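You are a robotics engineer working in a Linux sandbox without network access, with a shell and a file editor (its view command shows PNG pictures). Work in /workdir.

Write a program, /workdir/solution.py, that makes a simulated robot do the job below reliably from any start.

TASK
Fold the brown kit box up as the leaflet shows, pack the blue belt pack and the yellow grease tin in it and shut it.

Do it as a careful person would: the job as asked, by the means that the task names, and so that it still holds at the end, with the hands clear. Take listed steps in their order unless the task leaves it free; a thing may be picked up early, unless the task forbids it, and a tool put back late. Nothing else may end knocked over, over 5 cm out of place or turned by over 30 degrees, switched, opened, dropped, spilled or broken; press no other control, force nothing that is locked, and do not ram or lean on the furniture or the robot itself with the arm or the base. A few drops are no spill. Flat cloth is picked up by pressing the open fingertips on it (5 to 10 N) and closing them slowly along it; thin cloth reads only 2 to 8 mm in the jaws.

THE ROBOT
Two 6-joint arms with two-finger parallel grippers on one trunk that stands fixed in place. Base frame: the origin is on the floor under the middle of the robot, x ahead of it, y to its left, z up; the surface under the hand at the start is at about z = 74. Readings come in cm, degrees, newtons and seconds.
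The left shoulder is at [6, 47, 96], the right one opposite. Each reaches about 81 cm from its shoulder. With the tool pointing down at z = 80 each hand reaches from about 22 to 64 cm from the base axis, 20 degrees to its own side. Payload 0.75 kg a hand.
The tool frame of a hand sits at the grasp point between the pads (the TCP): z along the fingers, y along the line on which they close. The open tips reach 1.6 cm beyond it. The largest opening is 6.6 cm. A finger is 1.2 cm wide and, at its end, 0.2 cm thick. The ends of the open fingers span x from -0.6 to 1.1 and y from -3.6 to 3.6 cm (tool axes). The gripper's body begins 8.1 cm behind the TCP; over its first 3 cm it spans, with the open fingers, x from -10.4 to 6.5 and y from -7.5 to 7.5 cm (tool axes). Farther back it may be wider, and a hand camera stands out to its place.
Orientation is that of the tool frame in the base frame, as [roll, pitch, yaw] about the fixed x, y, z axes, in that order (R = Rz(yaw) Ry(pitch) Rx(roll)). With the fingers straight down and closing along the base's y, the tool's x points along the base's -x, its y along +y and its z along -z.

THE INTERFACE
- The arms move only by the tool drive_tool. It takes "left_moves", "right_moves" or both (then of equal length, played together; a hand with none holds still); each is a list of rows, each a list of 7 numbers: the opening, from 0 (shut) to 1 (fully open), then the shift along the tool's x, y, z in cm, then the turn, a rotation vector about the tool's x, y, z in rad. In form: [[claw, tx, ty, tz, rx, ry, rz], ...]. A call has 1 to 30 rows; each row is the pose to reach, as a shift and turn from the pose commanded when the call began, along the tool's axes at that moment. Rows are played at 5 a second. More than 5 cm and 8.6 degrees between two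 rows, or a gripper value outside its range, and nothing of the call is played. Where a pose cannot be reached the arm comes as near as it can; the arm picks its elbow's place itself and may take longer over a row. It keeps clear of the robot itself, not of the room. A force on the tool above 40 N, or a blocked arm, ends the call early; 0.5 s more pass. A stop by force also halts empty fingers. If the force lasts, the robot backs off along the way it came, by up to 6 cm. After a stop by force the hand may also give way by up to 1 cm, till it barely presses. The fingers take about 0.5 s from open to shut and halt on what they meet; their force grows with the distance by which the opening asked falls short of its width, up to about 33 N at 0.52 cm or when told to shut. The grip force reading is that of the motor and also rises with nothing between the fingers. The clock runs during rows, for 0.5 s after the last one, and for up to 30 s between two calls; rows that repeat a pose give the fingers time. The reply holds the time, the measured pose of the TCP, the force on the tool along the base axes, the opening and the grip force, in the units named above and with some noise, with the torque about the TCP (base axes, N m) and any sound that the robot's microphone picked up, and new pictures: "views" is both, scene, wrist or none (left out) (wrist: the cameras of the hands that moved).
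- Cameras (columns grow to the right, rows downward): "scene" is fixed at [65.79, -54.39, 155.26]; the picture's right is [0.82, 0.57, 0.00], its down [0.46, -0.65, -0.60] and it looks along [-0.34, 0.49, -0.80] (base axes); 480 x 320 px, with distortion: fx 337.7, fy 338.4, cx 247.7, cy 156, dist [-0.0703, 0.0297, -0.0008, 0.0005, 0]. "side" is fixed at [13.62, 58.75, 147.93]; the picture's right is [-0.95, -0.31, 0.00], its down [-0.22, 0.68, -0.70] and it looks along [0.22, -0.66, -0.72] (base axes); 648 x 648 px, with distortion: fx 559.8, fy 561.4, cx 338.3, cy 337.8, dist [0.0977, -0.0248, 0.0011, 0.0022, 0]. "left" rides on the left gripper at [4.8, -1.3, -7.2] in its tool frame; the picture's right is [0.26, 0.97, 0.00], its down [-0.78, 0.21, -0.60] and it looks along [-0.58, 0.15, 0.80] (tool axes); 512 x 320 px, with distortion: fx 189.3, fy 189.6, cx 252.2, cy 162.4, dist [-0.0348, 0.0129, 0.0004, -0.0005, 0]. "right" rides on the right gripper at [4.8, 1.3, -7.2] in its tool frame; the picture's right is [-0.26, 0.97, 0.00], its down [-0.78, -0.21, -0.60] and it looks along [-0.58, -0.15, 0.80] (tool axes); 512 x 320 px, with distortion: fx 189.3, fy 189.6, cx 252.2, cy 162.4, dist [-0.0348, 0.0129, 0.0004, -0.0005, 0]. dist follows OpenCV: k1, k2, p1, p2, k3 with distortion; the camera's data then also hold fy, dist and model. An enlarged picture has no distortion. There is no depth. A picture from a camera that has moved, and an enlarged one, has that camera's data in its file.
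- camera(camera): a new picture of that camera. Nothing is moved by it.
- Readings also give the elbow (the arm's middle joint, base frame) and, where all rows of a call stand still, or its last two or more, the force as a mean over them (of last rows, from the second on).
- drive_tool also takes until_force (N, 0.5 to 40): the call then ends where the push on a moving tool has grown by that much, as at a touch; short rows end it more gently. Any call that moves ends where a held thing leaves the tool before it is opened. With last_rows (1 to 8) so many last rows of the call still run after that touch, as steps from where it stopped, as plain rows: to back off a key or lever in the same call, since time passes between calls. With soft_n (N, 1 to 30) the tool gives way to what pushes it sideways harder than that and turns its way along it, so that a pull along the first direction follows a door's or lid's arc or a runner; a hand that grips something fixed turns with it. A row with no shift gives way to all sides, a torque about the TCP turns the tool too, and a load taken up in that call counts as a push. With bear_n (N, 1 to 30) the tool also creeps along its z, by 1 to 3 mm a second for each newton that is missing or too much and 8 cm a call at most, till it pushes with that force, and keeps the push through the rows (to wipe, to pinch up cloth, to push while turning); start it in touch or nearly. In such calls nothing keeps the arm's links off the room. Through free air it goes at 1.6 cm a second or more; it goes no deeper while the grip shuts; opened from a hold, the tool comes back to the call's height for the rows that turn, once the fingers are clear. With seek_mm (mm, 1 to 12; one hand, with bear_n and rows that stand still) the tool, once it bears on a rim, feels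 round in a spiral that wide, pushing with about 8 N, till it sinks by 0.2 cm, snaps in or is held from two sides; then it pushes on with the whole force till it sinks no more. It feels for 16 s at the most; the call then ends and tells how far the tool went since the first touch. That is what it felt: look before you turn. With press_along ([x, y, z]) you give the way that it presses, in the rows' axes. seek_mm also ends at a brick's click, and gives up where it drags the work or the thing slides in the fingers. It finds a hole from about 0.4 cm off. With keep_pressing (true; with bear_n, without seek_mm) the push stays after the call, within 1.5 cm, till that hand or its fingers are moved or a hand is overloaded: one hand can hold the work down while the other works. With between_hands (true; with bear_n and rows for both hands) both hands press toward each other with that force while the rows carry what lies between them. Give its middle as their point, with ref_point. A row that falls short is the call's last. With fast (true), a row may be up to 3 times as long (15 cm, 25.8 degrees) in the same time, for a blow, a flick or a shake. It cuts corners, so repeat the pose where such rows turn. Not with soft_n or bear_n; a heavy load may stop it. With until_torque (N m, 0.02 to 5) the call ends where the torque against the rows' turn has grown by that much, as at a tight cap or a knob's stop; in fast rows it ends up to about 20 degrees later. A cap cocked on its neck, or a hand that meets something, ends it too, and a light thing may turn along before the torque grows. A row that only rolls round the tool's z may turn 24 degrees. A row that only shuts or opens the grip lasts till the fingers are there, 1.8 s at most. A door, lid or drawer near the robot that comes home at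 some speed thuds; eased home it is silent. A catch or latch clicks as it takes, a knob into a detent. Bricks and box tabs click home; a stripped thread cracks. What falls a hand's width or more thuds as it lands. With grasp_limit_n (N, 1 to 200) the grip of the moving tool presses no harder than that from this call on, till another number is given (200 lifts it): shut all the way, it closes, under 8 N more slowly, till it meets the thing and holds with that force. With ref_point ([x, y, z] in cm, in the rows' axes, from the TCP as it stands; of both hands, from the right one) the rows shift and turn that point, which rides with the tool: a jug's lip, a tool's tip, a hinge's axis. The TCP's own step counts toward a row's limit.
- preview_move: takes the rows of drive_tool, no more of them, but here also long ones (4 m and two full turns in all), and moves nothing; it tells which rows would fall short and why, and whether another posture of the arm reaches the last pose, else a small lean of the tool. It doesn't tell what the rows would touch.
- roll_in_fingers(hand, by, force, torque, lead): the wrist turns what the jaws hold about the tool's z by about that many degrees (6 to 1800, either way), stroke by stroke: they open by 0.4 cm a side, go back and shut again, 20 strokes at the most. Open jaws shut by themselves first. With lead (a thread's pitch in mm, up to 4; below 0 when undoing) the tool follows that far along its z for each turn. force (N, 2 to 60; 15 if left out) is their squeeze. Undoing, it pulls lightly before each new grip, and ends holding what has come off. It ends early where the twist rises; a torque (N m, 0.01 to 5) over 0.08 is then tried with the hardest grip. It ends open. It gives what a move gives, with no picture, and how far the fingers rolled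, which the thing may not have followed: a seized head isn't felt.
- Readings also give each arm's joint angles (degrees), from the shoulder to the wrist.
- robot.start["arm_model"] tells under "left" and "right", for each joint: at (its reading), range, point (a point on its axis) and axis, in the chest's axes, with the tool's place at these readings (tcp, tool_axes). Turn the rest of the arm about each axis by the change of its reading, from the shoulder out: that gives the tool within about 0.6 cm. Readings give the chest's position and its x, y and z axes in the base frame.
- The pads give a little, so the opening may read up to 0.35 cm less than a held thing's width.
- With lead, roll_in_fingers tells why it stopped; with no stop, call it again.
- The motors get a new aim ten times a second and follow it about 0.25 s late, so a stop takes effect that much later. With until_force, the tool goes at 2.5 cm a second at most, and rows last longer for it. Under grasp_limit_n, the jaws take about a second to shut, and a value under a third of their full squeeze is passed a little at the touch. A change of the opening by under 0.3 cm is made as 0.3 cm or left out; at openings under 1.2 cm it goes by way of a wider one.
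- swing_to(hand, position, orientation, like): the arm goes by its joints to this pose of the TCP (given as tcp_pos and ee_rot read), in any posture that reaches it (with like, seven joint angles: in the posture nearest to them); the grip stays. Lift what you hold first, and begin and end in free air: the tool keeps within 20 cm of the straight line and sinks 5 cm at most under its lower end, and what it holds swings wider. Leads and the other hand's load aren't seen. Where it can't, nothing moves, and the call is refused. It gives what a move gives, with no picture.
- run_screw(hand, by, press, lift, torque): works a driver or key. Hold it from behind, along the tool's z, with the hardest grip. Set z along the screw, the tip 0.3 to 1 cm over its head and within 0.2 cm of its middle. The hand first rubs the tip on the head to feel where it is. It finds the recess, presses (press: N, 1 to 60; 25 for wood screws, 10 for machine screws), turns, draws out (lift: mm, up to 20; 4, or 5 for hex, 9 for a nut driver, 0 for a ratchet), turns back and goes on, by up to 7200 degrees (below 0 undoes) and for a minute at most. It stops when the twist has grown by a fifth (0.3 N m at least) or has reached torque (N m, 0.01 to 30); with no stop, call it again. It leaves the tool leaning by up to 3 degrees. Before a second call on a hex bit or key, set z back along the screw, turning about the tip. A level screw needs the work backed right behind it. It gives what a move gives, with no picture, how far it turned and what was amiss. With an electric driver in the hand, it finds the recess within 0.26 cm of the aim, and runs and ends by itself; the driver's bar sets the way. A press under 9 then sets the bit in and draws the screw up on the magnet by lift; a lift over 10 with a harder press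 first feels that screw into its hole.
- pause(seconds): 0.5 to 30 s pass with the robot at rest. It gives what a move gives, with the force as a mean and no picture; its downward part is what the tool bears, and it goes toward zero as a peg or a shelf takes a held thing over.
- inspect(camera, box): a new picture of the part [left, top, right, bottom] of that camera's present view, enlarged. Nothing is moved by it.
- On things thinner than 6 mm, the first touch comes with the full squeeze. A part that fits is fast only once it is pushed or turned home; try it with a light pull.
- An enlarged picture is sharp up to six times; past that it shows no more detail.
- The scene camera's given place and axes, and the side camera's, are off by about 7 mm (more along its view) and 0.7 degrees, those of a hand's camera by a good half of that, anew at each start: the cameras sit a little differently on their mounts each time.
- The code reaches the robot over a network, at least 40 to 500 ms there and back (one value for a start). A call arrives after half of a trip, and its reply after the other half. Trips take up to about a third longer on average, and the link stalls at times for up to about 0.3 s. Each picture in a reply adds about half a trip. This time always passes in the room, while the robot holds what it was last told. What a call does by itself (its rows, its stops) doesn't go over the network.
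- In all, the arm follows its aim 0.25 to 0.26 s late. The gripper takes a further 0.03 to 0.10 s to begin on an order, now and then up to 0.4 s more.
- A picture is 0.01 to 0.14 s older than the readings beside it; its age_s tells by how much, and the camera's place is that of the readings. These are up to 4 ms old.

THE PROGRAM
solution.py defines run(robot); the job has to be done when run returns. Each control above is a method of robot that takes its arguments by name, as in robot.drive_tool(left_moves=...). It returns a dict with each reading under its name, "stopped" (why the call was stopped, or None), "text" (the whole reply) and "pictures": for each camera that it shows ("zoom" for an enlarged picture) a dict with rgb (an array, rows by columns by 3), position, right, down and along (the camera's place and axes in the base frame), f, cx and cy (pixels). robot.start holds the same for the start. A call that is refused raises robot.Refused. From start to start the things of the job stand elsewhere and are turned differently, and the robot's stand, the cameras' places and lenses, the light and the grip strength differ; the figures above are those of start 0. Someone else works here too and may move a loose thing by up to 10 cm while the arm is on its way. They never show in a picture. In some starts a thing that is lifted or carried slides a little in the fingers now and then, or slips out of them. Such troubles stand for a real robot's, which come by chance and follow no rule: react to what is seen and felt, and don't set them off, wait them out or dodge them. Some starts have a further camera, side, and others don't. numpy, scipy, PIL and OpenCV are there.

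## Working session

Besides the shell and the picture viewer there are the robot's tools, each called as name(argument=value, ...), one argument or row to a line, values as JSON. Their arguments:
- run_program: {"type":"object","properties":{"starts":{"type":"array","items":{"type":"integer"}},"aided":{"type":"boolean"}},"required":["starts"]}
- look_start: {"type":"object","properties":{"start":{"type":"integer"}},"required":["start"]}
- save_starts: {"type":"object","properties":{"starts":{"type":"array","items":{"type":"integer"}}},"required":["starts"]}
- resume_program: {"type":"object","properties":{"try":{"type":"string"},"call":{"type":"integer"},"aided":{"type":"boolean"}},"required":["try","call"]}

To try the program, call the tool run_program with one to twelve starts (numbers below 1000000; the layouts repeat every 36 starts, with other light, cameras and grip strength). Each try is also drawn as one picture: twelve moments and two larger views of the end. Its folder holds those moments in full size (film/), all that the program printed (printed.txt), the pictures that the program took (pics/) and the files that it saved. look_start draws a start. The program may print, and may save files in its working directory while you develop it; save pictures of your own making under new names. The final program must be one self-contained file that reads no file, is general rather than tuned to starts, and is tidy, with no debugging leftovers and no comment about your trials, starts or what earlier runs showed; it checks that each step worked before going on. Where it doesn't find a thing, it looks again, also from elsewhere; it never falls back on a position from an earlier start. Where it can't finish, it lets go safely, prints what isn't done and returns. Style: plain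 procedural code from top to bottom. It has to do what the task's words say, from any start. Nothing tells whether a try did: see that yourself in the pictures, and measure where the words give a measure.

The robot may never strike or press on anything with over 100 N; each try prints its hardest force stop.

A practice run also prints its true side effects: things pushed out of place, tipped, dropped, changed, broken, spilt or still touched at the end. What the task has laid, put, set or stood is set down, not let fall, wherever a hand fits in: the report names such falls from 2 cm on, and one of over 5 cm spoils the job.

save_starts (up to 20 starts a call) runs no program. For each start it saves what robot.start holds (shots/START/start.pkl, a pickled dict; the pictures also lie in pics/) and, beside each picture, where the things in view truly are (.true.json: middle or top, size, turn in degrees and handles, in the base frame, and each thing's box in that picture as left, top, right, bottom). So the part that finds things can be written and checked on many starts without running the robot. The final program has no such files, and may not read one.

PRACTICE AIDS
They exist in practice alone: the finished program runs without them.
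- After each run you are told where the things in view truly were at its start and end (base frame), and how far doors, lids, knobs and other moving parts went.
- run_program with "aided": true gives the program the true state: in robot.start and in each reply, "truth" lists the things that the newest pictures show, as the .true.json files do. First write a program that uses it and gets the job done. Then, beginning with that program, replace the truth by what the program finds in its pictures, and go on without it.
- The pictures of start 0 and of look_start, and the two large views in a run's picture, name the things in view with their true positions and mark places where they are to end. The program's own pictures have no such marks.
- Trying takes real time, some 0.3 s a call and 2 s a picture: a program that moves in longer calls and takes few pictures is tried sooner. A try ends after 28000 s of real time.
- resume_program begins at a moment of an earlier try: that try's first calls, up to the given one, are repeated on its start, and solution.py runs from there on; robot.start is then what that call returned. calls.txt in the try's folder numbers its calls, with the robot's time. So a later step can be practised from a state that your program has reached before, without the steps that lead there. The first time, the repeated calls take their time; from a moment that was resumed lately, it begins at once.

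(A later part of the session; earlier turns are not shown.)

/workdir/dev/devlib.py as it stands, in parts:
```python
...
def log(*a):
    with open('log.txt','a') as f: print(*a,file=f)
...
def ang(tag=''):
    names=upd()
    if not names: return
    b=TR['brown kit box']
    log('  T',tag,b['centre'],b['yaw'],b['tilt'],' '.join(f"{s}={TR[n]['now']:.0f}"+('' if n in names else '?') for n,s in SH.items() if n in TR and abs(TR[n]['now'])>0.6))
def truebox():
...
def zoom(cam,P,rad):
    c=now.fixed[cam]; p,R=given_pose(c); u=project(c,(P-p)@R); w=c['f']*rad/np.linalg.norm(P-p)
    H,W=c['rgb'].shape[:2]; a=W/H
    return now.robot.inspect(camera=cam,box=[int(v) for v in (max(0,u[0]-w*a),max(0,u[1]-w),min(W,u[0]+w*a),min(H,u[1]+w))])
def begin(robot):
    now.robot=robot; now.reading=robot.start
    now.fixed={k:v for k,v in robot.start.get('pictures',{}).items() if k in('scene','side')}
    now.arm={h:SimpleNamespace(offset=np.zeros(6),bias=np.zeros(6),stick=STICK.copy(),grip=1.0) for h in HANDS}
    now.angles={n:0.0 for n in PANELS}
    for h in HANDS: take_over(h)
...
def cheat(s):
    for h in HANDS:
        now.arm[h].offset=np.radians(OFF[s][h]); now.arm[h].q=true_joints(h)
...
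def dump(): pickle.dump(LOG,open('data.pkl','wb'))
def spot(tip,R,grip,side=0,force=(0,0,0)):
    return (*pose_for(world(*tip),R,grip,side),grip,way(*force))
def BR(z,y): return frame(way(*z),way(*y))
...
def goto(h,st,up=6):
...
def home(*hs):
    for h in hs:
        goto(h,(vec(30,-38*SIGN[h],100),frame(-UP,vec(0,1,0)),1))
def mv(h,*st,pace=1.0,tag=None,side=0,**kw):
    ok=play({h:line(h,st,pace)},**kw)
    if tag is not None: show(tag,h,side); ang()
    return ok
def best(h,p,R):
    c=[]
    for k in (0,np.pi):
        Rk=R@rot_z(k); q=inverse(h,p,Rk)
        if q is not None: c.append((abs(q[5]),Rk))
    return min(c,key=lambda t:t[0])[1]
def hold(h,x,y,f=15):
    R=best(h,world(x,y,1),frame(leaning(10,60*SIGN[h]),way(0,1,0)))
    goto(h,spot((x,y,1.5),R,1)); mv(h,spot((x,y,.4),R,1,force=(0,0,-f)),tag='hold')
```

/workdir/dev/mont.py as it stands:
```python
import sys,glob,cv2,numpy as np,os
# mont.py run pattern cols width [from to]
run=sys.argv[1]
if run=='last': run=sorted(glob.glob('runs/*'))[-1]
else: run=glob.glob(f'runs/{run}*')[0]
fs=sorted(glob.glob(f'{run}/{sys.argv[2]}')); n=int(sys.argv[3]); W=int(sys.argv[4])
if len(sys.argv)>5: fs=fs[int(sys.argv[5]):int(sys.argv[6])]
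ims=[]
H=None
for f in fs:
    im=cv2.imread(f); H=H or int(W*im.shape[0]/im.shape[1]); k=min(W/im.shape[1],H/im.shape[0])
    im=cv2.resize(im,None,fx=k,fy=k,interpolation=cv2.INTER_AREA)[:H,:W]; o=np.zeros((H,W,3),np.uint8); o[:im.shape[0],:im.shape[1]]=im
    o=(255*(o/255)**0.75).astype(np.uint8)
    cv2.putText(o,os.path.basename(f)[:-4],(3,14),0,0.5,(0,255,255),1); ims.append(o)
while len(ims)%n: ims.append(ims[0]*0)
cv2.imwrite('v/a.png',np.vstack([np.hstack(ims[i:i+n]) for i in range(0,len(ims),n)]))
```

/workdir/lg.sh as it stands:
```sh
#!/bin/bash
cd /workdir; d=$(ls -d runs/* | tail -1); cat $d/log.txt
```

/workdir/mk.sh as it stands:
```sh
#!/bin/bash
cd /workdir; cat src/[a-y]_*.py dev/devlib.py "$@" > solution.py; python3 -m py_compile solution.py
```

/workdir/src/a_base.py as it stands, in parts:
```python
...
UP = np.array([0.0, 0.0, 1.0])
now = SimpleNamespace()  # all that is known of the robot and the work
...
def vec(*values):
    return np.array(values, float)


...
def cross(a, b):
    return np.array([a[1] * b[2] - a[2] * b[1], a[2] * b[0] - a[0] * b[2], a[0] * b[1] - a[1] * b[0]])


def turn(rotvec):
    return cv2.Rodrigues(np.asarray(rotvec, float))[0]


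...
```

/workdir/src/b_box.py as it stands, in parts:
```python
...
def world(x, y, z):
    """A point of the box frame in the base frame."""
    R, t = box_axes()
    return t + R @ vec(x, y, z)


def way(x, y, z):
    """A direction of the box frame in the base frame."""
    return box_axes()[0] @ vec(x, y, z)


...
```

run_program(
  starts=[25],
  aided=true,
)

```text
start 25: the program ran to its end; ended at 54 s after 48 calls; force stops 0; side effects: kit box is still touched; picture: runs/011_start25/film.png
truly, at the start (base frame, cm): brown kit box middle [39.1, 0.1, 74.1], turned 5.0 degrees; blue belt pack middle [40.2, -23.3, 75.0], turned -13.0 degrees; brown kit box inside top [39.1, 0.2, 74.3], turned 5.0 degrees; yellow grease tin middle [42.7, -32.7, 75.0], turned 32.0 degrees; brown kit box back wall middle [38.2, 10.3, 74.1], turned to -0.0 degrees (shut 90.0, open 0.0); brown kit box left side middle [27.4, -1.0, 74.1], turned to 0.0 degrees (shut 90.0, open 0.0); brown kit box left back ear middle [26.4, 9.2, 74.1], turned to 0.0 degrees (shut 90.0, open 0.0); brown kit box front wall middle [40.1, -10.2, 74.1], turned to -0.0 degrees (shut 90.0, open 0.0); brown kit box lid middle [37.3, 20.1, 74.1], turned to 0.0 degrees (shut 90.0, open 0.0); brown kit box right side middle [50.9, 1.2, 74.1], turned to 0.0 degrees (shut 90.0, open 0.0); brown kit box right back ear middle [49.9, 11.4, 74.1], turned to 0.0 degrees (shut 90.0, open 0.0); brown kit box left front ear middle [28.3, -11.2, 74.1], turned to -0.0 degrees (shut 90.0, open 0.0); brown kit box left lid wing middle [26.5, 19.4, 74.1], turned to 0.0 degrees (shut 90.0, open 0.0); brown kit box wall top middle [40.4, -13.2, 74.1], turned to -0.0 degrees (shut 90.0, open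 0.0); brown kit box inner wall middle [40.6, -16.1, 74.1], turned to -0.0 degrees (shut 90.0, open 0.0); brown kit box right lid wing middle [47.9, 21.4, 74.1], turned to 0.0 degrees (shut 90.0, open 0.0)
truly, at the end (base frame, cm): brown kit box middle [38.8, 0.6, 74.1], turned 1.0 degrees; blue belt pack middle [40.8, -23.1, 75.0], turned -16.0 degrees; brown kit box inside top [38.8, 0.8, 74.3], turned 1.0 degrees; yellow grease tin middle [42.7, -32.7, 75.0], turned 32.0 degrees; brown kit box back wall middle [38.5, 11.0, 74.2], turned to 0.3 degrees (shut 90.0, open 0.0); brown kit box left front ear middle [27.3, -9.9, 74.2], turned to 1.0 degrees (shut 90.0, open 0.0); brown kit box right side middle [50.6, 0.9, 74.2], turned to 0.2 degrees (shut 90.0, open 0.0); brown kit box right back ear middle [50.3, 11.2, 74.2], turned to 0.4 degrees (shut 90.0, open 0.0); brown kit box inner wall middle [39.2, -15.6, 74.2], turned to 0.1 degrees (shut 90.0, open 0.0); brown kit box wall top middle [39.1, -12.7, 74.2], turned to -0.1 degrees (shut 90.0, open 0.0); brown kit box front wall middle [39.1, -9.7, 74.2], turned to 0.0 degrees (shut 90.0, open 0.0); brown kit box left side middle [27.0, 0.3, 74.2], turned to 0.1 degrees (shut 90.0, open 0.0); brown kit box left back ear middle [26.8, 10.6, 74.2], turned to 0.2 degrees (shut 90.0, open 0.0); brown kit box lid middle [38.3, 20.8, 74.2], turned to -0.3 degrees (shut 90.0, open 0.0); brown kit box right front ear middle [50.9, -9.3, 74.2], turned to 0.4 degrees (shut 90.0, open 0.0); brown kit box right lid wing middle [49.0, 21.3, 74.2], turned to 0.0 degrees (shut 90.0, open 0.0)
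truly, parts that move: brown kit box back wall turns from 90 (shut) to 0 (open) degrees: -0 at the start, -0 to 0.3 on the way, 0.3 at the end; brown kit box left side turns from 90 (shut) to 0 (open) degrees: 0 at the start, 0 to 0.1 on the way, 0.1 at the end; brown kit box left back ear turns from 90 (shut) to 0 (open) degrees: 0 at the start, 0 to 0.2 on the way, 0.2 at the end; brown kit box front wall turns from 90 (shut) to 0 (open) degrees: -0 at the start, -0.1 to -0 on the way, 0 at the end; brown kit box lid turns from 90 (shut) to 0 (open) degrees: 0 at the start, -0.3 to 0 on the way, -0.3 at the end; brown kit box right side turns from 90 (shut) to 0 (open) degrees: 0 at the start, 0 to 0.2 on the way, 0.2 at the end; brown kit box right back ear turns from 90 (shut) to 0 (open) degrees: 0 at the start, 0 to 0.4 on the way, 0.4 at the end; brown kit box left front ear turns from 90 (shut) to 0 (open) degrees: -0 at the start, -0 to 15.2 on the way, 1 at the end
```

```bash
cd /workdir; ./lg.sh; python3 dev/mont.py last 'pics/0[1-9]*.png' 3 500
```

```text
[39.1   0.1   0.09]
goto left [ 21. -18. 120.   0.  78.  21.]
goto right [ 21. -18. 120.  -0.  78.  21.]
goto left [49. 48. 73.  2. 50. 53.]
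hold l want [3.  4.  0.4] is [2.75 4.08 0.93] dq [ 0.2 -0.7  0.1 -0.1  1.  -0.2] F [-5.  8. 28.] w 6.59 
  T  [39.1, 0.1, 74.1] 5.0 0 
wedge [ 11.8  -13.25   0.  ] 50 0
goto right [ 22.  53.  74.  62.  56. -22.]
down r want [ 11.8  -14.43   0.13] is [ 11.85 -14.49   0.31] dq [ 0.  -0.4  0.2 -0.3 -0.2  0.1] F [-10.  -6.  11.] w 6.53 
  T  [39.1, 0.1, 74.1] 5.0 0 
0.2 r want [ 11.8  -13.43   0.13] is [ 12.21 -14.35   0.29] dq [-1.  -0.3  0.1 -0.4  0.3  0.4] F [-9. -4.  7.] w 6.53 
  T  [39.1, 0.1, 74.1] 5.0 0 
-0.4 r want [ 11.8  -12.83   0.13] is [ 12.42 -14.2    0.26] dq [-1.6 -0.3  0.3 -0.2  0.4  0.1] F [-10.  -9.  13.] w 6.53 
  T  [39.1, 0.1, 74.1] 5.0 0 
-1.0 r want [ 11.8  -12.24   0.12] is [ 12.76 -13.9    0.27] dq [-1.9 -0.2  0.1 -0.3  0.2  0.1] F [ -9. -10.  12.] w 6.56 
  T  [39.1, 0.1, 74.1] 5.0 0 
-1.6 r want [ 11.8  -11.64   0.12] is [ 12.97 -13.6    0.27] dq [-2.2 -0.4  0.3 -0.2 -0.1 -0.1] F [ -9. -10.  12.] w 6.56 
  T  [39.1, 0.1, 74.1] 5.0 0 
-2.2 r want [ 11.8  -11.04   0.12] is [ 13.17 -13.18   0.3 ] dq [-2.4 -0.3  0.2 -0.2 -0.1 -0.1] F [-6. -5.  6.] w 6.56 
  T  [39.1, 0.1, 74.1] 5.0 0 
('up', 0.5) r want [ 11.8 -10.9   0.5] is [ 12.83 -12.97   0.26] dq [-2.1 -0.2  0.6 -0.5 -0.3 -0.3] F [10. -3. -4.] w 6.59 
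  T  [39.1, 0.1, 74.1] 5.0 0 
('up', 1) r want [ 11.8  -10.75   1.  ] is [ 12.93 -12.96   0.58] dq [-2.2 -0.   0.7 -0.3 -0.7 -0.4] F [ 8. -4. -4.] w 6.59 
  T  [39.1, 0.1, 74.1] 5.0 0 RF=3
('up', 1.5) r want [ 11.8 -10.6   1.5] is [ 11.34 -10.46   1.12] dq [ 0.4  0.1  0.5 -0.1 -0.2 -0. ] F [-1.  1. -4.] w 6.59 
  T  [39.1, 0.1, 74.1] 5.0 0 
('up', 2.5) r want [ 11.8 -10.3   2.5] is [ 11.63 -10.13   2.42] dq [ 0.2 -0.   0.3  0.1 -0.2 -0.3] F [ 1.  1. -4.] w 6.59 
  T  [39.1, 0.1, 74.1] 5.0 0 
off r want [ 11.8  -14.75   3.  ] is [ 11.76 -14.77   2.96] dq [-0.   0.   0.1  0.2 -0.  -0.1] F [ 7.  2. -4.] w 6.59 
  T  [39.1, 0.1, 74.1] 5.0 0 
wedge [  0.   -18.85   0.  ] 35 0
goto right [ 26.  33. 108.  56.  40. -24.]
down r want [  0.   -19.97   0.16] is [  0.29 -19.17   1.44] dq [ 0.4 -1.3 -0.4  0.7  0.8  0.5] F [-9. -4. 25.] w 6.4 
  T  [39.1, 0.1, 74.1] 5.0 0 
0.2 r want [  0.   -18.98   0.15] is [  0.64 -18.79   1.2 ] dq [-0.3 -1.1 -0.3  0.7  0.4 -0.2] F [-5. -4. 20.] w 6.43 
  T  [39.1, 0.1, 74.1] 5.0 0 
-0.4 r want [  0.   -18.39   0.14] is [  0.84 -18.42   0.98] dq [-0.6 -0.7 -0.5  0.5  0.3 -0. ] F [-4. -4. 18.] w 6.46 
  T  [39.1, 0.1, 74.1] 5.0 0 
-1.0 r want [  0.   -17.81   0.13] is [  0.98 -18.09   0.77] dq [-0.9 -0.5 -0.5  0.4 -0.  -0.1] F [-2. -4. 14.] w 6.5 
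  T  [39.1, 0.1, 74.1] 5.0 0 
-1.6 r want [  0.   -17.22   0.12] is [  0.85 -17.67   0.46] dq [-0.9 -0.2 -0.4  0.3 -0.2 -0.3] F [-3. -4. 12.] w 6.53 
  T  [39.1, 0.1, 74.1] 5.0 0 
-2.2 r want [  0.   -16.63   0.11] is [  0.88 -17.66   0.43] dq [-1.6 -0.4  0.  -0.1  0.  -0. ] F [ -9. -10.  19.] w 6.56 
  T  [39.1, 0.1, 74.1] 5.0 0 
('up', 0.5) r want [  0.  -16.5   0.5] is [ -0.01 -16.55   0.51] dq [-0.1 -0.   0.   0.1  0.1  0.1] F [ 5.  2. -4.] w 6.59 
  T  [39.1, 0.1, 74.1] 5.0 0 
('up', 1) r want [  0.   -16.35   1.  ] is [ -0.02 -16.46   1.01] dq [-0.2 -0.   0.1  0.2  0.2  0. ] F [ 1.  0. -3.] w 6.59 
  T  [39.1, 0.1, 74.1] 5.0 0 
('up', 1.5) r want [  0.  -16.2   1.5] is [  0.   -16.21   1.64] dq [-0.  -0.2 -0.  -0.3  0.1  0.4] F [ 1. -1. -4.] w 6.59 
  T  [39.1, 0.1, 74.1] 5.0 0 
('up', 2.5) r want [  0.  -15.9   2.5] is [  0.12 -15.95   2.58] dq [-0.  -0.1 -0.1 -0.3 -0.2  0.5] F [ 0. -1. -4.] w 6.59 
  T  [39.1, 0.0, 74.1] 5.0 0 
off r want [  0.   -20.35   3.  ] is [ -0.07 -20.32   3.14] dq [ 0.1 -0.3  0.1 -0.3  0.   0.2] F [ 5.  3. -4.] w 6.59 
  T  [39.1, 0.0, 74.1] 5.0 0 
wedge [-11.8  -13.25   0.  ] 55 -20
goto right [ 29.  37. 116.  74.  61. -46.]
down r want [-11.8  -14.41   0.16] is [-11.79 -14.56   0.38] dq [-0.3 -0.2 -0.  -0.5  0.5  0.6] F [-6. -9. 18.] w 6.46 
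  T  [39.1, 0.0, 74.1] 5.0 0 
0.2 r want [-11.8  -13.41   0.16] is [-11.79 -14.56   0.4 ] dq [-1.8 -0.5  0.8 -1.3  0.9  0.9] F [-12. -19.  24.] w 6.46 
  T  [39.1, 0.0, 74.1] 5.0 0 
-0.4 r want [-11.8  -12.81   0.16] is [-11.43 -14.11   0.41] dq [-2.2 -0.4  0.5 -1.4  1.   1.2] F [ -9. -19.  23.] w 6.46 
  T  [39.1, 0.0, 74.1] 5.0 0 
-1.0 r want [-11.8  -12.21   0.16] is [-11.09 -13.63   0.41] dq [-2.5 -0.4  0.3 -1.6  1.   1.2] F [ -8. -19.  21.] w 6.46 
  T  [39.1, 0.0, 74.1] 5.0 0 
-1.6 r want [-11.8  -11.62   0.14] is [-10.83 -12.71   0.39] dq [-2.2 -0.3 -0.1 -1.1  0.6  1.1] F [ -5. -12.  18.] w 6.5 
  T  [38.9, 0.3, 74.1] 4.0 0 
-2.2 r want [-11.8  -11.02   0.14] is [-11.1  -12.33   0.36] dq [-2.3 -0.5  0.4 -1.3  0.7  0.9] F [ -7. -18.  21.] w 6.5 
  T  [38.9, 0.5, 74.1] 3.0 0 
('up', 0.5) r want [-11.8 -10.9   0.5] is [-11.23 -12.16   0.38] dq [-2.  -0.   0.2 -1.5  0.5  0.5] F [  1. -11.   2.] w 6.59 
  T  [38.9, 0.5, 74.1] 2.0 0 
('up', 1) r want [-11.8  -10.75   1.  ] is [-11.32 -12.06   0.44] dq [-1.9  0.6  0.2 -1.3  0.2  0.4] F [ 3. -9. -6.] w 6.59 
  T  [38.9, 0.6, 74.1] 2.0 0 LF=1
('up', 1.5) r want [-11.8 -10.6   1.5] is [-11.22 -11.92   0.98] dq [-2.   0.5  0.2 -1.2  0.2  0.4] F [ 3. -9. -5.] w 6.59 
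  T  [38.8, 0.6, 74.1] 2.0 0 LF=6
('up', 2.5) r want [-11.8 -10.3   2.5] is [-11.24 -11.65   2.04] dq [-2.   0.3  0.4 -1.1  0.2  0.2] F [  1. -10.  -3.] w 6.59 
  T  [38.8, 0.6, 74.1] 1.0 0 LF=15
off r want [-11.8  -14.75   3.  ] is [-11.89 -14.72   3.18] dq [ 0.  -0.2  0.1 -0.1  0.3  0. ] F [ 4.  2. -3.] w 6.59 
  T  [38.8, 0.6, 74.1] 1.0 0 LF=1
```

```bash
cd /workdir; cat >> dev/devlib.py <<'E'
def prise(h,hinge,out,L,beta,skew,N,Ft,angles,follow=0.0,z0=0.5,chunk=1):
    """hinge point (x,y), out dir, lever L"""
    c=vec(*hinge,0); o=vec(*out,0); b=np.radians(beta); al=cross(UP,o); ax=cross(o,UP)
    n=np.sin(b)*UP-np.cos(b)*o; z=-np.sin(b)*o-np.cos(b)*UP
    z=np.cos(np.radians(skew))*z+np.sin(np.radians(skew))*al
    e=c+o*L
    R=best(h,world(*e),BR(z,n)); s=-np.sign(R[:,1]@way(*n))
    z0=0.1+0.65*abs(np.sin(np.radians(skew)))
    log('prise',e,beta,skew,N)
    goto(h,spot(e+o*.6+UP*(z0+1),R,1,s))
    mv(h,spot(e+o*.6+UP*z0,R,1,s,(0,0,-2)),tag='down',side=s,pace=.5)
    mv(h,spot(e+UP*z0,R,1,s,-N*o-2*UP),tag='in',side=s,pace=.5)
    st=[]
    for i,a in enumerate(angles):
        r=np.radians(a); d=o*np.cos(r)+UP*np.sin(r); t=cross(ax,d)
        Ra=turn(way(*ax)*r*follow)@R
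        st.append(spot(c+L*d+UP*z0,Ra,1,s,-N*d+t*Ft*min(1,a/15)))
        if len(st)>=chunk or i==len(angles)-1:
            mv(h,*st,tag=a,side=s,rest=0,pace=.5); st=[]
    return R,s
E
cat > dev/e9.py <<'E'
def run(robot):
    begin(robot); cheat(25); now.box=truebox(); log(now.box)
    try: exp()
    finally: dump()
def exp():
    home('left','right')
    hold('left',2,3,20)
    R,s=prise('right',(9.15,-4),(1,0),5.35,5,45,12,3,(5,10,15,20,25,30,35,40,45,50))
    zoom('scene',world(10,-3,3),10)
    mv('right',spot((16,-4,5),R,1,s),tag='off',side=s)
    zoom('scene',world(10,-3,3),10)
    now.box=truebox()
    mv('right',spot((16,-4,1),R,1,s),spot((13,-4,1.2),R,1,s),tag='in',side=s)
    for x,z in ((12,2),(11,2.8),(10,3.5),(9,3.8),(8,3.8)):
        mv('right',spot((x,-4,z),R,1,s,(-3,0,0)),tag=x,side=s)
    zoom('scene',world(10,-3,3),10)
    mv('right',spot((13,-4,4),R,1,s),tag='off',side=s)
    zoom('scene',world(10,-3,3),10)
    now.robot.pause(seconds=10); now.reading=now.robot.pause(seconds=1); ang('later')
    mv('right',spot((13,-4,9),R,1,s))
    now.box=truebox()
    R,s=prise('right',(-9.15,-4),(-1,0),5.35,5,-30,9,3,(5,10,15,20,25,30,35,40,45,50),chunk=5)
    zoom('scene',world(-10,-3,3),10)
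    mv('right',spot((-16,-4,5),R,1,s),tag='off',side=s)
E
./mk.sh dev/e9.py
```

```text
(no output)
```

run_program(
  starts=[25],
  aided=true,
)

```text
start 25: the program ran to its end; ended at 71 s after 42 calls; force stops 0; side effects: kit box is still touched; picture: runs/012_start25/film.png
truly, at the start (base frame, cm): brown kit box middle [39.1, 0.1, 74.1], turned 5.0 degrees; blue belt pack middle [40.2, -23.3, 75.0], turned -13.0 degrees; brown kit box inside top [39.1, 0.2, 74.3], turned 5.0 degrees; yellow grease tin middle [42.7, -32.7, 75.0], turned 32.0 degrees; brown kit box back wall middle [38.2, 10.3, 74.1], turned to -0.0 degrees (shut 90.0, open 0.0); brown kit box left side middle [27.4, -1.0, 74.1], turned to 0.0 degrees (shut 90.0, open 0.0); brown kit box left back ear middle [26.4, 9.2, 74.1], turned to 0.0 degrees (shut 90.0, open 0.0); brown kit box front wall middle [40.1, -10.2, 74.1], turned to -0.0 degrees (shut 90.0, open 0.0); brown kit box lid middle [37.3, 20.1, 74.1], turned to 0.0 degrees (shut 90.0, open 0.0); brown kit box right side middle [50.9, 1.2, 74.1], turned to 0.0 degrees (shut 90.0, open 0.0); brown kit box right back ear middle [49.9, 11.4, 74.1], turned to 0.0 degrees (shut 90.0, open 0.0); brown kit box left front ear middle [28.3, -11.2, 74.1], turned to -0.0 degrees (shut 90.0, open 0.0); brown kit box left lid wing middle [26.5, 19.4, 74.1], turned to 0.0 degrees (shut 90.0, open 0.0); brown kit box wall top middle [40.4, -13.2, 74.1], turned to -0.0 degrees (shut 90.0, open 0.0); brown kit box inner wall middle [40.6, -16.1, 74.1], turned to -0.0 degrees (shut 90.0, open 0.0); brown kit box right lid wing middle [47.9, 21.4, 74.1], turned to 0.0 degrees (shut 90.0, open 0.0)
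truly, at the end (base frame, cm): brown kit box middle [38.3, -0.3, 74.1], turned 0.0 degrees; blue belt pack middle [40.2, -23.3, 75.0], turned -13.0 degrees; brown kit box inside top [38.3, -0.1, 74.3], turned 0.0 degrees; yellow grease tin middle [42.7, -32.7, 75.0], turned 32.0 degrees; brown kit box back wall middle [38.3, 10.1, 74.2], turned to 0.4 degrees (shut 90.0, open 0.0); brown kit box left side middle [26.5, -0.3, 74.3], turned to 2.3 degrees (shut 90.0, open 0.0); brown kit box left front ear middle [26.6, -10.6, 74.3], turned to -0.0 degrees (shut 90.0, open 0.0); brown kit box right side middle [49.2, -0.2, 76.2], turned to 50.2 degrees (shut 90.0, open 0.0); brown kit box right back ear middle [49.1, 10.0, 76.2], turned to 0.2 degrees (shut 90.0, open 0.0); brown kit box front wall middle [38.4, -10.6, 74.2], turned to -0.0 degrees (shut 90.0, open 0.0); brown kit box left back ear middle [26.5, 9.9, 74.3], turned to 0.2 degrees (shut 90.0, open 0.0); brown kit box right front ear middle [49.2, -10.5, 76.2], turned to -0.0 degrees (shut 90.0, open 0.0); brown kit box wall top middle [38.4, -13.6, 74.2], turned to -0.0 degrees (shut 90.0, open 0.0); brown kit box lid middle [38.2, 19.9, 74.2], turned to -0.4 degrees (shut 90.0, open 0.0); brown kit box inner wall middle [38.4, -16.5, 74.2], turned to -0.0 degrees (shut 90.0, open 0.0); brown kit box right lid wing middle [48.9, 20.2, 74.2], turned to -0.0 degrees (shut 90.0, open 0.0)
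truly, parts that move: brown kit box back wall turns from 90 (shut) to 0 (open) degrees: -0 at the start, -0 to 0.5 on the way, 0.4 at the end; brown kit box left side turns from 90 (shut) to 0 (open) degrees: 0 at the start, 0 to 2.3 on the way, 2.3 at the end; brown kit box left back ear turns from 90 (shut) to 0 (open) degrees: 0 at the start, 0 to 0.2 on the way, 0.2 at the end; brown kit box front wall turns from 90 (shut) to 0 (open) degrees: -0 at the start, -0 to -0 on the way, -0 at the end; brown kit box lid turns from 90 (shut) to 0 (open) degrees: 0 at the start, -0.5 to 0 on the way, -0.4 at the end; brown kit box right side turns from 90 (shut) to 0 (open) degrees: 0 at the start, 0 to 101.8 on the way, 50.2 at the end; brown kit box right back ear turns from 90 (shut) to 0 (open) degrees: 0 at the start, 0 to 0.2 on the way, 0.2 at the end; brown kit box left front ear turns from 90 (shut) to 0 (open) degrees: -0 at the start, -0 to -0 on the way, -0 at the end
```

```bash
cd /workdir; ./lg.sh; python3 dev/mont.py last 'pics/*zoom.png' 3 500
```

```text
[39.1   0.1   0.09]
goto left [ 21. -18. 120.   0.  78.  21.]
goto right [ 21. -18. 120.  -0.  78.  21.]
goto left [51. 48. 72.  2. 50. 54.]
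hold l want [2.  3.  0.4] is [1.75 3.02 0.93] dq [ 0.2 -0.6 -0.1 -0.1  1.2 -0.3] F [-2.  3. 31.] w 6.59 
  T  [39.1, 0.1, 74.1] 5.0 0 
prise [14.5 -4.   0. ] 5 45 12
goto right [ 31.  63.  54.  52.  57. -89.]
down r want [15.1  -4.    0.56] is [15.21 -3.92  0.6 ] dq [ 0.   0.   0.1  0.3 -0.4 -0.7] F [-3. -3.  3.] w 6.59 
  T  [39.1, 0.1, 74.1] 5.0 0 
in r want [14.5  -4.    0.56] is [14.08 -4.36  0.5 ] dq [-0.5  0.2 -0.3 -0.2  2.2  0.1] F [20.  2. -2.] w 6.59 
  T  [38.8, -0.1, 74.1] 4.0 0 
5 r want [14.47 -4.    1.03] is [13.88 -4.49  0.79] dq [-0.6  0.2  0.1 -0.2  2.4 -0.3] F [19.  2. -5.] w 6.59 
  T  [38.6, -0.1, 74.1] 3.0 0 RS=3
10 r want [14.41 -4.    1.49] is [13.78 -4.58  1.1 ] dq [-0.6  0.2  0.2 -0.2  2.4 -0.3] F [18.  1. -6.] w 6.59 
  T  [38.6, -0.1, 74.1] 3.0 0 RS=7
15 r want [14.31 -4.    1.94] is [13.63 -4.68  1.54] dq [-0.7  0.1  0.5 -0.2  2.4 -0.3] F [18.  2. -5.] w 6.59 
  T  [38.5, -0.2, 74.1] 3.0 0 RS=12
20 r want [14.17 -4.    2.39] is [13.49 -4.76  1.68] dq [-0.7  0.5  0.1 -0.4  2.6  0.3] F [18.  1. -5.] w 6.59 
  T  [38.4, -0.2, 74.1] 2.0 0 RS=13
25 r want [13.99 -4.    2.82] is [13.26 -4.89  2.01] dq [-0.8  0.5  0.3 -0.5  2.7  0.2] F [19.  3. -3.] w 6.59 
  T  [38.3, -0.2, 74.1] 2.0 0 RS=17
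30 r want [13.78 -4.    3.24] is [13.07 -5.02  2.28] dq [-1.   0.6  0.3 -0.5  2.7  0.1] F [19.  2. -4.] w 6.59 
  T  [38.2, -0.2, 74.1] 1.0 0 RS=20
35 r want [13.53 -4.    3.63] is [12.87 -5.1   2.52] dq [-1.1  0.8  0.3 -0.5  2.7 -0.1] F [18.  2. -4.] w 6.59 
  T  [38.2, -0.3, 74.1] 1.0 0 RS=23
40 r want [13.24 -4.    4.  ] is [12.62 -5.15  2.97] dq [-1.1  0.6  0.5 -0.4  2.6 -0.4] F [18.  0. -2.] w 6.59 
  T  [38.1, -0.3, 74.1] 1.0 0 RS=28
45 r want [12.93 -4.    4.34] is [12.35 -5.12  3.41] dq [-1.1  0.5  0.5 -0.6  2.4 -0.2] F [18.  1. -2.] w 6.59 
  T  [38.1, -0.3, 74.1] 1.0 0 RS=34
50 r want [12.58 -4.    4.66] is [12.1  -5.15  3.73] dq [-1.   0.4  0.8 -0.5  1.9 -0.3] F [17.  2. -1.] w 6.59 
  T  [38.1, -0.3, 74.1] 1.0 0 RS=38
off r want [16. -4.  5.] is [16.09 -4.02  5.1 ] dq [-0.1  0.1 -0.4 -0.1  0.2  0.4] F [-9. -3.  2.] w 6.59 
  T  [38.1, -0.3, 74.1] 1.0 0 RS=13
in r want [13.  -4.   1.2] is [14.09 -4.28  2.09] dq [-0.7 -0.5 -0.5  0.5 -0.4 -0.3] F [12.  6. -4.] w 6.59 
  T  [38.1, -0.3, 74.1] 1.0 0 RS=24
12 r want [12. -4.  2.] is [13.34 -4.55  3.14] dq [-1.2 -0.7 -0.5  0.5  0.  -0.2] F [14.  3. -1.] w 6.59 
  T  [38.0, -0.4, 74.1] 0.0 0 RS=37
11 r want [11.  -4.   2.8] is [12.35 -4.61  4.05] dq [-1.4 -0.7 -0.7  0.6  0.6 -0.2] F [13.  3.  0.] w 6.59 
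  T  [38.0, -0.4, 74.1] 0.0 0 RS=53
10 r want [10.  -4.   3.5] is [10.5  -4.52  3.87] dq [-0.9 -0.2 -0.2  0.1  0.9  0.1] F [10.  3. -2.] w 6.59 
  T  [37.9, -0.4, 74.1] 0.0 0 RS=73
9 r want [ 9.  -4.   3.8] is [ 9.42 -4.5   4.  ] dq [-0.8 -0.1 -0.3 -0.3  0.9  0.4] F [10.  3. -2.] w 6.59 
  T  [37.9, -0.4, 74.1] 0.0 0 RS=86
8 r want [ 8.  -4.   3.8] is [ 8.45 -4.48  4.01] dq [-0.8 -0.  -0.3 -0.2  0.8  0.2] F [10.  3. -4.] w 6.59 
  T  [37.9, -0.4, 74.1] 0.0 0 RS=102
off r want [13. -4.  4.] is [12.94 -3.99  4.16] dq [-0.  -0.2  0.  -0.   0.2  0. ] F [-5. -3.  3.] w 6.59 
  T  [37.9, -0.4, 74.1] 0.0 0 RS=50
  T later [38.0, -0.4, 74.1] 0.0 0 RS=50
prise [-14.5  -4.    0. ] 5 -30 9
goto right [ 60.  30. 117.  65.  12.  87.]
down r want [-15.1   -4.     0.43] is [-15.12  -4.18   0.25] dq [ 0.   0.1  0.1 -1.  -0.2  1.2] F [-1. -4.  4.] w 6.59 
  T  [38.0, -0.4, 74.1] 0.0 0 RS=50
in r want [-14.5   -4.     0.43] is [-14.18  -4.15   0.18] dq [ 0.1  0.2  0.2  0.3 -1.2 -0.4] F [-13.  -7.   8.] w 6.59 
  T  [38.0, -0.4, 74.1] 0.0 0 RS=50
25 r want [-13.99  -4.     2.69] is [-10.73  -4.3    3.15] dq [-2.5 -0.2 -0.5  0.3 -3.2  0.1] F [-0. -0. -3.] w 6.59 
  T  [38.3, -0.3, 74.1] 0.0 0 LS=2 RS=50
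50 r want [-12.58  -4.     4.52] is [-10.36  -4.34   4.4 ] dq [-1.7  0.4 -0.3 -1.2 -2.4  1.5] F [ 0. -1. -4.] w 6.59 
  T  [38.3, -0.3, 74.1] 0.0 0 LS=2 RS=50
off r want [-16.  -4.   5.] is [-15.84  -3.95   4.96] dq [-0.1  0.2 -0.1  0.7 -0.2 -0.8] F [ 3.  4. -5.] w 6.59 
  T  [38.3, -0.3, 74.1] 0.0 0 LS=2 RS=50
```

```bash
cd /workdir; cat dev/summ.py; python3 dev/summ.py; sed -n 1,60p dev/ortho.py
```

```text
import json,glob,pickle,sys,os
import numpy as np, cv2
def truth(s):
    T={}
    for f in glob.glob(f'shots/{s}/pics/*.true.json'):
        for t in json.load(open(f))['things']: T[t['name']]=t
    return T
if __name__=='__main__':
  for s in range(36):
    if not os.path.exists(f'shots/{s}'): continue
    T=truth(s); d=pickle.load(open(f'shots/{s}/start.pkl','rb'))
    o=f'{s:2d} '
    for n in ['brown kit box','blue belt pack','yellow grease tin']:
        t=T.get(n); o+= f"{t['centre']} {t['size']} {t['yaw']} | " if t else 'none | '
    print(o, list(d['pictures']), [n for n in T if not n.startswith(('brown','blue','yellow'))])
 0 [44.4, 8.2, 74.1] [18.3, 15.3, 0.3] 176.0 | [38.4, -34.8, 75.0] [10.0, 4.8, 2.0] -54.0 | [24.2, -13.8, 75.0] [4.7, 4.7, 2.0] -62.0 |  ['scene', 'right', 'left', 'side'] []
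 1 [39.8, 12.0, 74.1] [18.3, 15.3, 0.3] 7.0 | [23.9, -25.6, 75.0] [10.0, 4.8, 2.0] 13.0 | [43.2, -13.0, 75.0] [4.7, 4.7, 2.0] -49.0 |  ['scene', 'right', 'left', 'side'] []
 2 [26.0, 0.8, 74.1] [18.3, 15.3, 0.3] 20.0 | [38.1, -39.3, 75.0] [10.0, 4.8, 2.0] -76.0 | [33.4, -27.2, 75.0] [4.7, 4.7, 2.0] 11.0 |  ['scene', 'right', 'left', 'side'] ['calculator']
 3 [39.1, 1.7, 74.1] [18.3, 15.3, 0.3] 22.0 | [39.9, -28.1, 75.0] [10.0, 4.8, 2.0] -62.0 | [59.2, -22.9, 75.0] [4.7, 4.7, 2.0] 170.0 |  ['scene', 'right', 'left', 'side'] []
 4 [36.3, 4.1, 74.1] [18.3, 15.3, 0.3] -33.0 | [29.4, -39.8, 75.0] [10.0, 4.8, 2.0] -84.0 | [50.6, -37.5, 75.0] [4.7, 4.7, 2.0] -98.0 |  ['scene', 'right', 'left', 'side'] []
 5 [32.2, -1.6, 74.1] [18.3, 15.3, 0.3] -26.0 | [29.7, -28.6, 75.0] [10.0, 4.8, 2.0] 138.0 | [43.1, -32.1, 75.0] [4.7, 4.7, 2.0] 33.0 |  ['scene', 'right', 'left', 'side'] []
 6 [39.1, 18.6, 74.1] [18.3, 15.3, 0.3] 6.0 | [31.9, -28.1, 75.0] [10.0, 4.8, 2.0] 122.0 | [45.1, -15.0, 75.0] [4.7, 4.7, 2.0] 48.0 |  ['scene', 'right', 'left', 'side'] []
 7 [35.5, 13.8, 74.1] [18.3, 15.3, 0.3] -154.0 | [31.6, -36.7, 75.0] [10.0, 4.8, 2.0] -64.0 | [40.2, -25.7, 75.0] [4.7, 4.7, 2.0] -74.0 |  ['scene', 'right', 'left', 'side'] []
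 8 [42.3, 4.6, 74.1] [18.3, 15.3, 0.3] 9.0 | [31.3, -27.8, 75.0] [10.0, 4.8, 2.0] -57.0 | [44.2, -32.5, 75.0] [4.7, 4.7, 2.0] -87.0 |  ['scene', 'right', 'left', 'side'] []
 9 [35.9, 12.3, 74.1] [18.3, 15.3, 0.3] 47.0 | [51.9, -17.9, 75.0] [10.0, 4.8, 2.0] 48.0 | [59.2, -9.0, 75.0] [4.7, 4.7, 2.0] 153.0 |  ['scene', 'right', 'left', 'side'] []
10 [38.6, 17.4, 74.1] [18.3, 15.3, 0.3] -6.0 | [40.3, -25.4, 75.0] [10.0, 4.8, 2.0] -156.0 | [37.3, -9.1, 75.0] [4.7, 4.7, 2.0] 170.0 |  ['scene', 'right', 'left', 'side'] []
11 [28.1, 11.2, 74.1] [18.3, 15.3, 0.3] 14.0 | [51.6, -0.9, 75.0] [10.0, 4.8, 2.0] -88.0 | [54.1, 21.7, 75.0] [4.7, 4.7, 2.0] -114.0 |  ['scene', 'right', 'left', 'side'] ['leaflet']
12 [33.9, 6.6, 74.1] [18.3, 15.3, 0.3] -30.0 | [44.7, -22.5, 75.0] [10.0, 4.8, 2.0] -167.0 | [23.1, -31.5, 75.0] [4.7, 4.7, 2.0] 97.0 |  ['scene', 'right', 'left', 'side'] []
13 [34.2, 7.4, 74.1] [18.3, 15.3, 0.3] 34.0 | [26.3, -26.6, 75.0] [10.0, 4.8, 2.0] -145.0 | [45.3, -15.8, 75.0] [4.7, 4.7, 2.0] -74.0 |  ['scene', 'right', 'left', 'side'] []
14 [37.6, 9.8, 74.1] [18.3, 15.3, 0.3] -19.0 | [41.8, -18.4, 75.0] [10.0, 4.8, 2.0] 74.0 | [26.6, -21.6, 75.0] [4.7, 4.7, 2.0] 164.0 |  ['scene', 'right', 'left', 'side'] []
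15 [43.2, 4.9, 74.1] [18.3, 15.3, 0.3] -3.0 | [52.7, -20.1, 75.0] [10.0, 4.8, 2.0] -176.0 | [50.7, -30.9, 75.0] [4.7, 4.7, 2.0] -117.0 |  ['scene', 'right', 'left', 'side'] []
16 [44.9, 4.2, 74.1] [18.3, 15.3, 0.3] -4.0 | [34.8, -30.3, 75.0] [10.0, 4.8, 2.0] -5.0 | [51.9, -39.9, 75.0] [4.7, 4.7, 2.0] -64.0 |  ['scene', 'right', 'left', 'side'] []
17 [32.6, 4.0, 74.1] [18.3, 15.3, 0.3] 17.0 | [42.5, -27.1, 75.0] [10.0, 4.8, 2.0] 36.0 | [25.8, -24.6, 75.0] [4.7, 4.7, 2.0] 34.0 |  ['scene', 'right', 'left', 'side'] ['calculator']
18 [33.6, 12.9, 74.1] [18.3, 15.3, 0.3] 31.0 | [56.6, -14.5, 75.0] [10.0, 4.8, 2.0] 172.0 | [58.0, 6.9, 75.0] [4.7, 4.7, 2.0] -154.0 |  ['scene', 'right', 'left', 'side'] ['leaflet']
19 [37.8, 4.9, 74.1] [18.3, 15.3, 0.3] -9.0 | [33.6, -28.1, 75.0] [10.0, 4.8, 2.0] 93.0 | [45.0, -22.9, 75.0] [4.7, 4.7, 2.0] -48.0 |  ['scene', 'right', 'left', 'side'] ['leaflet']
20 [40.8, 4.3, 74.1] [18.3, 15.3, 0.3] -29.0 | [38.6, -22.1, 75.0] [10.0, 4.8, 2.0] -156.0 | [50.8, -35.7, 75.0] [4.7, 4.7, 2.0] 73.0 |  ['scene', 'right', 'left', 'side'] []
21 [44.0, -1.0, 74.1] [18.3, 15.3, 0.3] 17.0 | [26.8, -40.3, 75.0] [10.0, 4.8, 2.0] 162.0 | [37.9, -25.3, 75.0] [4.7, 4.7, 2.0] 99.0 |  ['scene', 'right', 'left', 'side'] []
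22 [32.1, 0.4, 74.1] [18.3, 15.3, 0.3] -10.0 | [28.0, -29.4, 75.0] [10.0, 4.8, 2.0] 70.0 | [52.3, -18.4, 75.0] [4.7, 4.7, 2.0] 13.0 |  ['scene', 'right', 'left', 'side'] []
23 [36.5, 3.2, 74.1] [18.3, 15.3, 0.3] 11.0 | [40.3, -35.9, 75.0] [10.0, 4.8, 2.0] 58.0 | [55.9, -21.4, 75.0] [4.7, 4.7, 2.0] -32.0 |  ['scene', 'right', 'left', 'side'] []
24 [36.1, 1.1, 74.1] [18.3, 15.3, 0.3] -33.0 | [42.5, -27.4, 75.0] [10.0, 4.8, 2.0] -16.0 | [26.3, -27.2, 75.0] [4.7, 4.7, 2.0] -48.0 |  ['scene', 'right', 'left', 'side'] []
25 [39.1, 0.1, 74.1] [18.3, 15.3, 0.3] 5.0 | [40.2, -23.3, 75.0] [10.0, 4.8, 2.0] -13.0 | [42.7, -32.7, 75.0] [4.7, 4.7, 2.0] 32.0 |  ['scene', 'right', 'left', 'side'] []
26 [43.1, 9.0, 74.1] [18.3, 15.3, 0.3] -33.0 | [61.0, -28.3, 75.0] [10.0, 4.8, 2.0] -174.0 | [58.7, -8.8, 75.0] [4.7, 4.7, 2.0] 162.0 |  ['scene', 'right', 'left', 'side'] []
27 [31.3, 17.6, 74.1] [18.3, 15.3, 0.3] 56.0 | [54.1, -18.8, 75.0] [10.0, 4.8, 2.0] -51.0 | [50.7, -5.8, 75.0] [4.7, 4.7, 2.0] -143.0 |  ['scene', 'right', 'left', 'side'] []
28 [39.4, 16.9, 74.1] [18.3, 15.3, 0.3] -175.0 | [39.7, -25.0, 75.0] [10.0, 4.8, 2.0] 94.0 | [47.9, -22.4, 75.0] [4.7, 4.7, 2.0] -57.0 |  ['scene', 'right', 'left', 'side'] []
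29 [35.3, 11.1, 74.1] [18.3, 15.3, 0.3] 45.0 | [34.9, -20.7, 75.0] [10.0, 4.8, 2.0] -135.0 | [29.0, -33.2, 75.0] [4.7, 4.7, 2.0] 97.0 |  ['scene', 'right', 'left', 'side'] []
30 [43.8, 2.5, 74.1] [18.3, 15.3, 0.3] -1.0 | [48.7, -26.1, 75.0] [10.0, 4.8, 2.0] -175.0 | [23.3, -26.2, 75.0] [4.7, 4.7, 2.0] 32.0 |  ['scene', 'right', 'left', 'side'] []
31 [40.7, -1.3, 74.1] [18.3, 15.3, 0.3] -21.0 | [45.2, -30.8, 75.0] [10.0, 4.8, 2.0] 81.0 | [55.7, -16.7, 75.0] [4.7, 4.7, 2.0] 0.0 |  ['scene', 'right', 'left', 'side'] []
32 [34.8, 1.3, 74.1] [18.3, 15.3, 0.3] 15.0 | [35.4, -36.8, 75.0] [10.0, 4.8, 2.0] 112.0 | [40.2, -22.2, 75.0] [4.7, 4.7, 2.0] 121.0 |  ['scene', 'right', 'left', 'side'] []
33 [44.4, 13.8, 74.1] [18.3, 15.3, 0.3] 6.0 | [49.1, -22.9, 75.0] [10.0, 4.8, 2.0] 117.0 | [61.5, -8.6, 75.0] [4.7, 4.7, 2.0] -140.0 |  ['scene', 'right', 'left', 'side'] []
34 [45.9, 2.6, 74.1] [18.3, 15.3, 0.3] 0.0 | [34.1, -30.1, 75.0] [10.0, 4.8, 2.0] -52.0 | [47.3, -26.0, 75.0] [4.7, 4.7, 2.0] 177.0 |  ['scene', 'right', 'left', 'side'] []
35 [40.9, 0.8, 74.1] [18.3, 15.3, 0.3] 10.0 | [34.5, -34.8, 75.0] [10.0, 4.8, 2.0] -49.0 | [22.1, -21.3, 75.0] [4.7, 4.7, 2.0] 154.0 |  ['scene', 'right', 'left', 'side'] []
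import sys,pickle; sys.path.insert(0,'dev')
from lib0 import *
from summ import truth
def ortho(c,z,x0=0,x1=95,y0=-60,y1=60,k=3):
    X,Y=np.meshgrid(np.arange(x1,x0,-1/k),np.arange(y1,y0,-1/k),indexing='ij')
    P=np.stack([X,Y,np.full_like(X,z)],-1).reshape(-1,3)
    d=(P-c['position']); ok=(d@c['along'])/np.linalg.norm(d,axis=1)>0.45
    u=project(c,P); u[~ok]=-10; u=u.reshape(*X.shape,2).astype(np.float32)
    return cv2.remap(c['rgb'],u[...,0],u[...,1],cv2.INTER_LINEAR)
if __name__=='__main__':
    ims=[]
    for s in range(36):
        d=pickle.load(open(f'shots/{s}/start.pkl','rb'))
        a=ortho(d['pictures']['scene'],74.2,k=2.6); b=ortho(d['pictures']['side'],74.2,k=2.6)
        m=(cv2.blur(a.sum(2).astype(np.float32),(5,5))>cv2.blur(b.sum(2).astype(np.float32),(5,5)))[...,None]
        im=np.where(m,a,b)[...,::-1].copy()
        for x in (20,40,60): cv2.line(im,(0,int((95-x)*2.6)),(999,int((95-x)*2.6)),(0,255,0),1)
        cv2.line(im,(156,0),(156,999),(0,255,0),1)
        cv2.putText(im,str(s),(5,20),0,0.7,(0,0,255),2); ims.append(im)
        T=truth(s)
        for n in ('leaflet','calculator'):
            if n in T: print(s,T[n])
    cv2.imwrite('v/a.png',np.vstack([np.hstack(ims[i:i+6]) for i in range(0,36,6)]))
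```

```bash
cd /workdir; python3 dev/ortho.py >/dev/null
```

```text
(no output)
```

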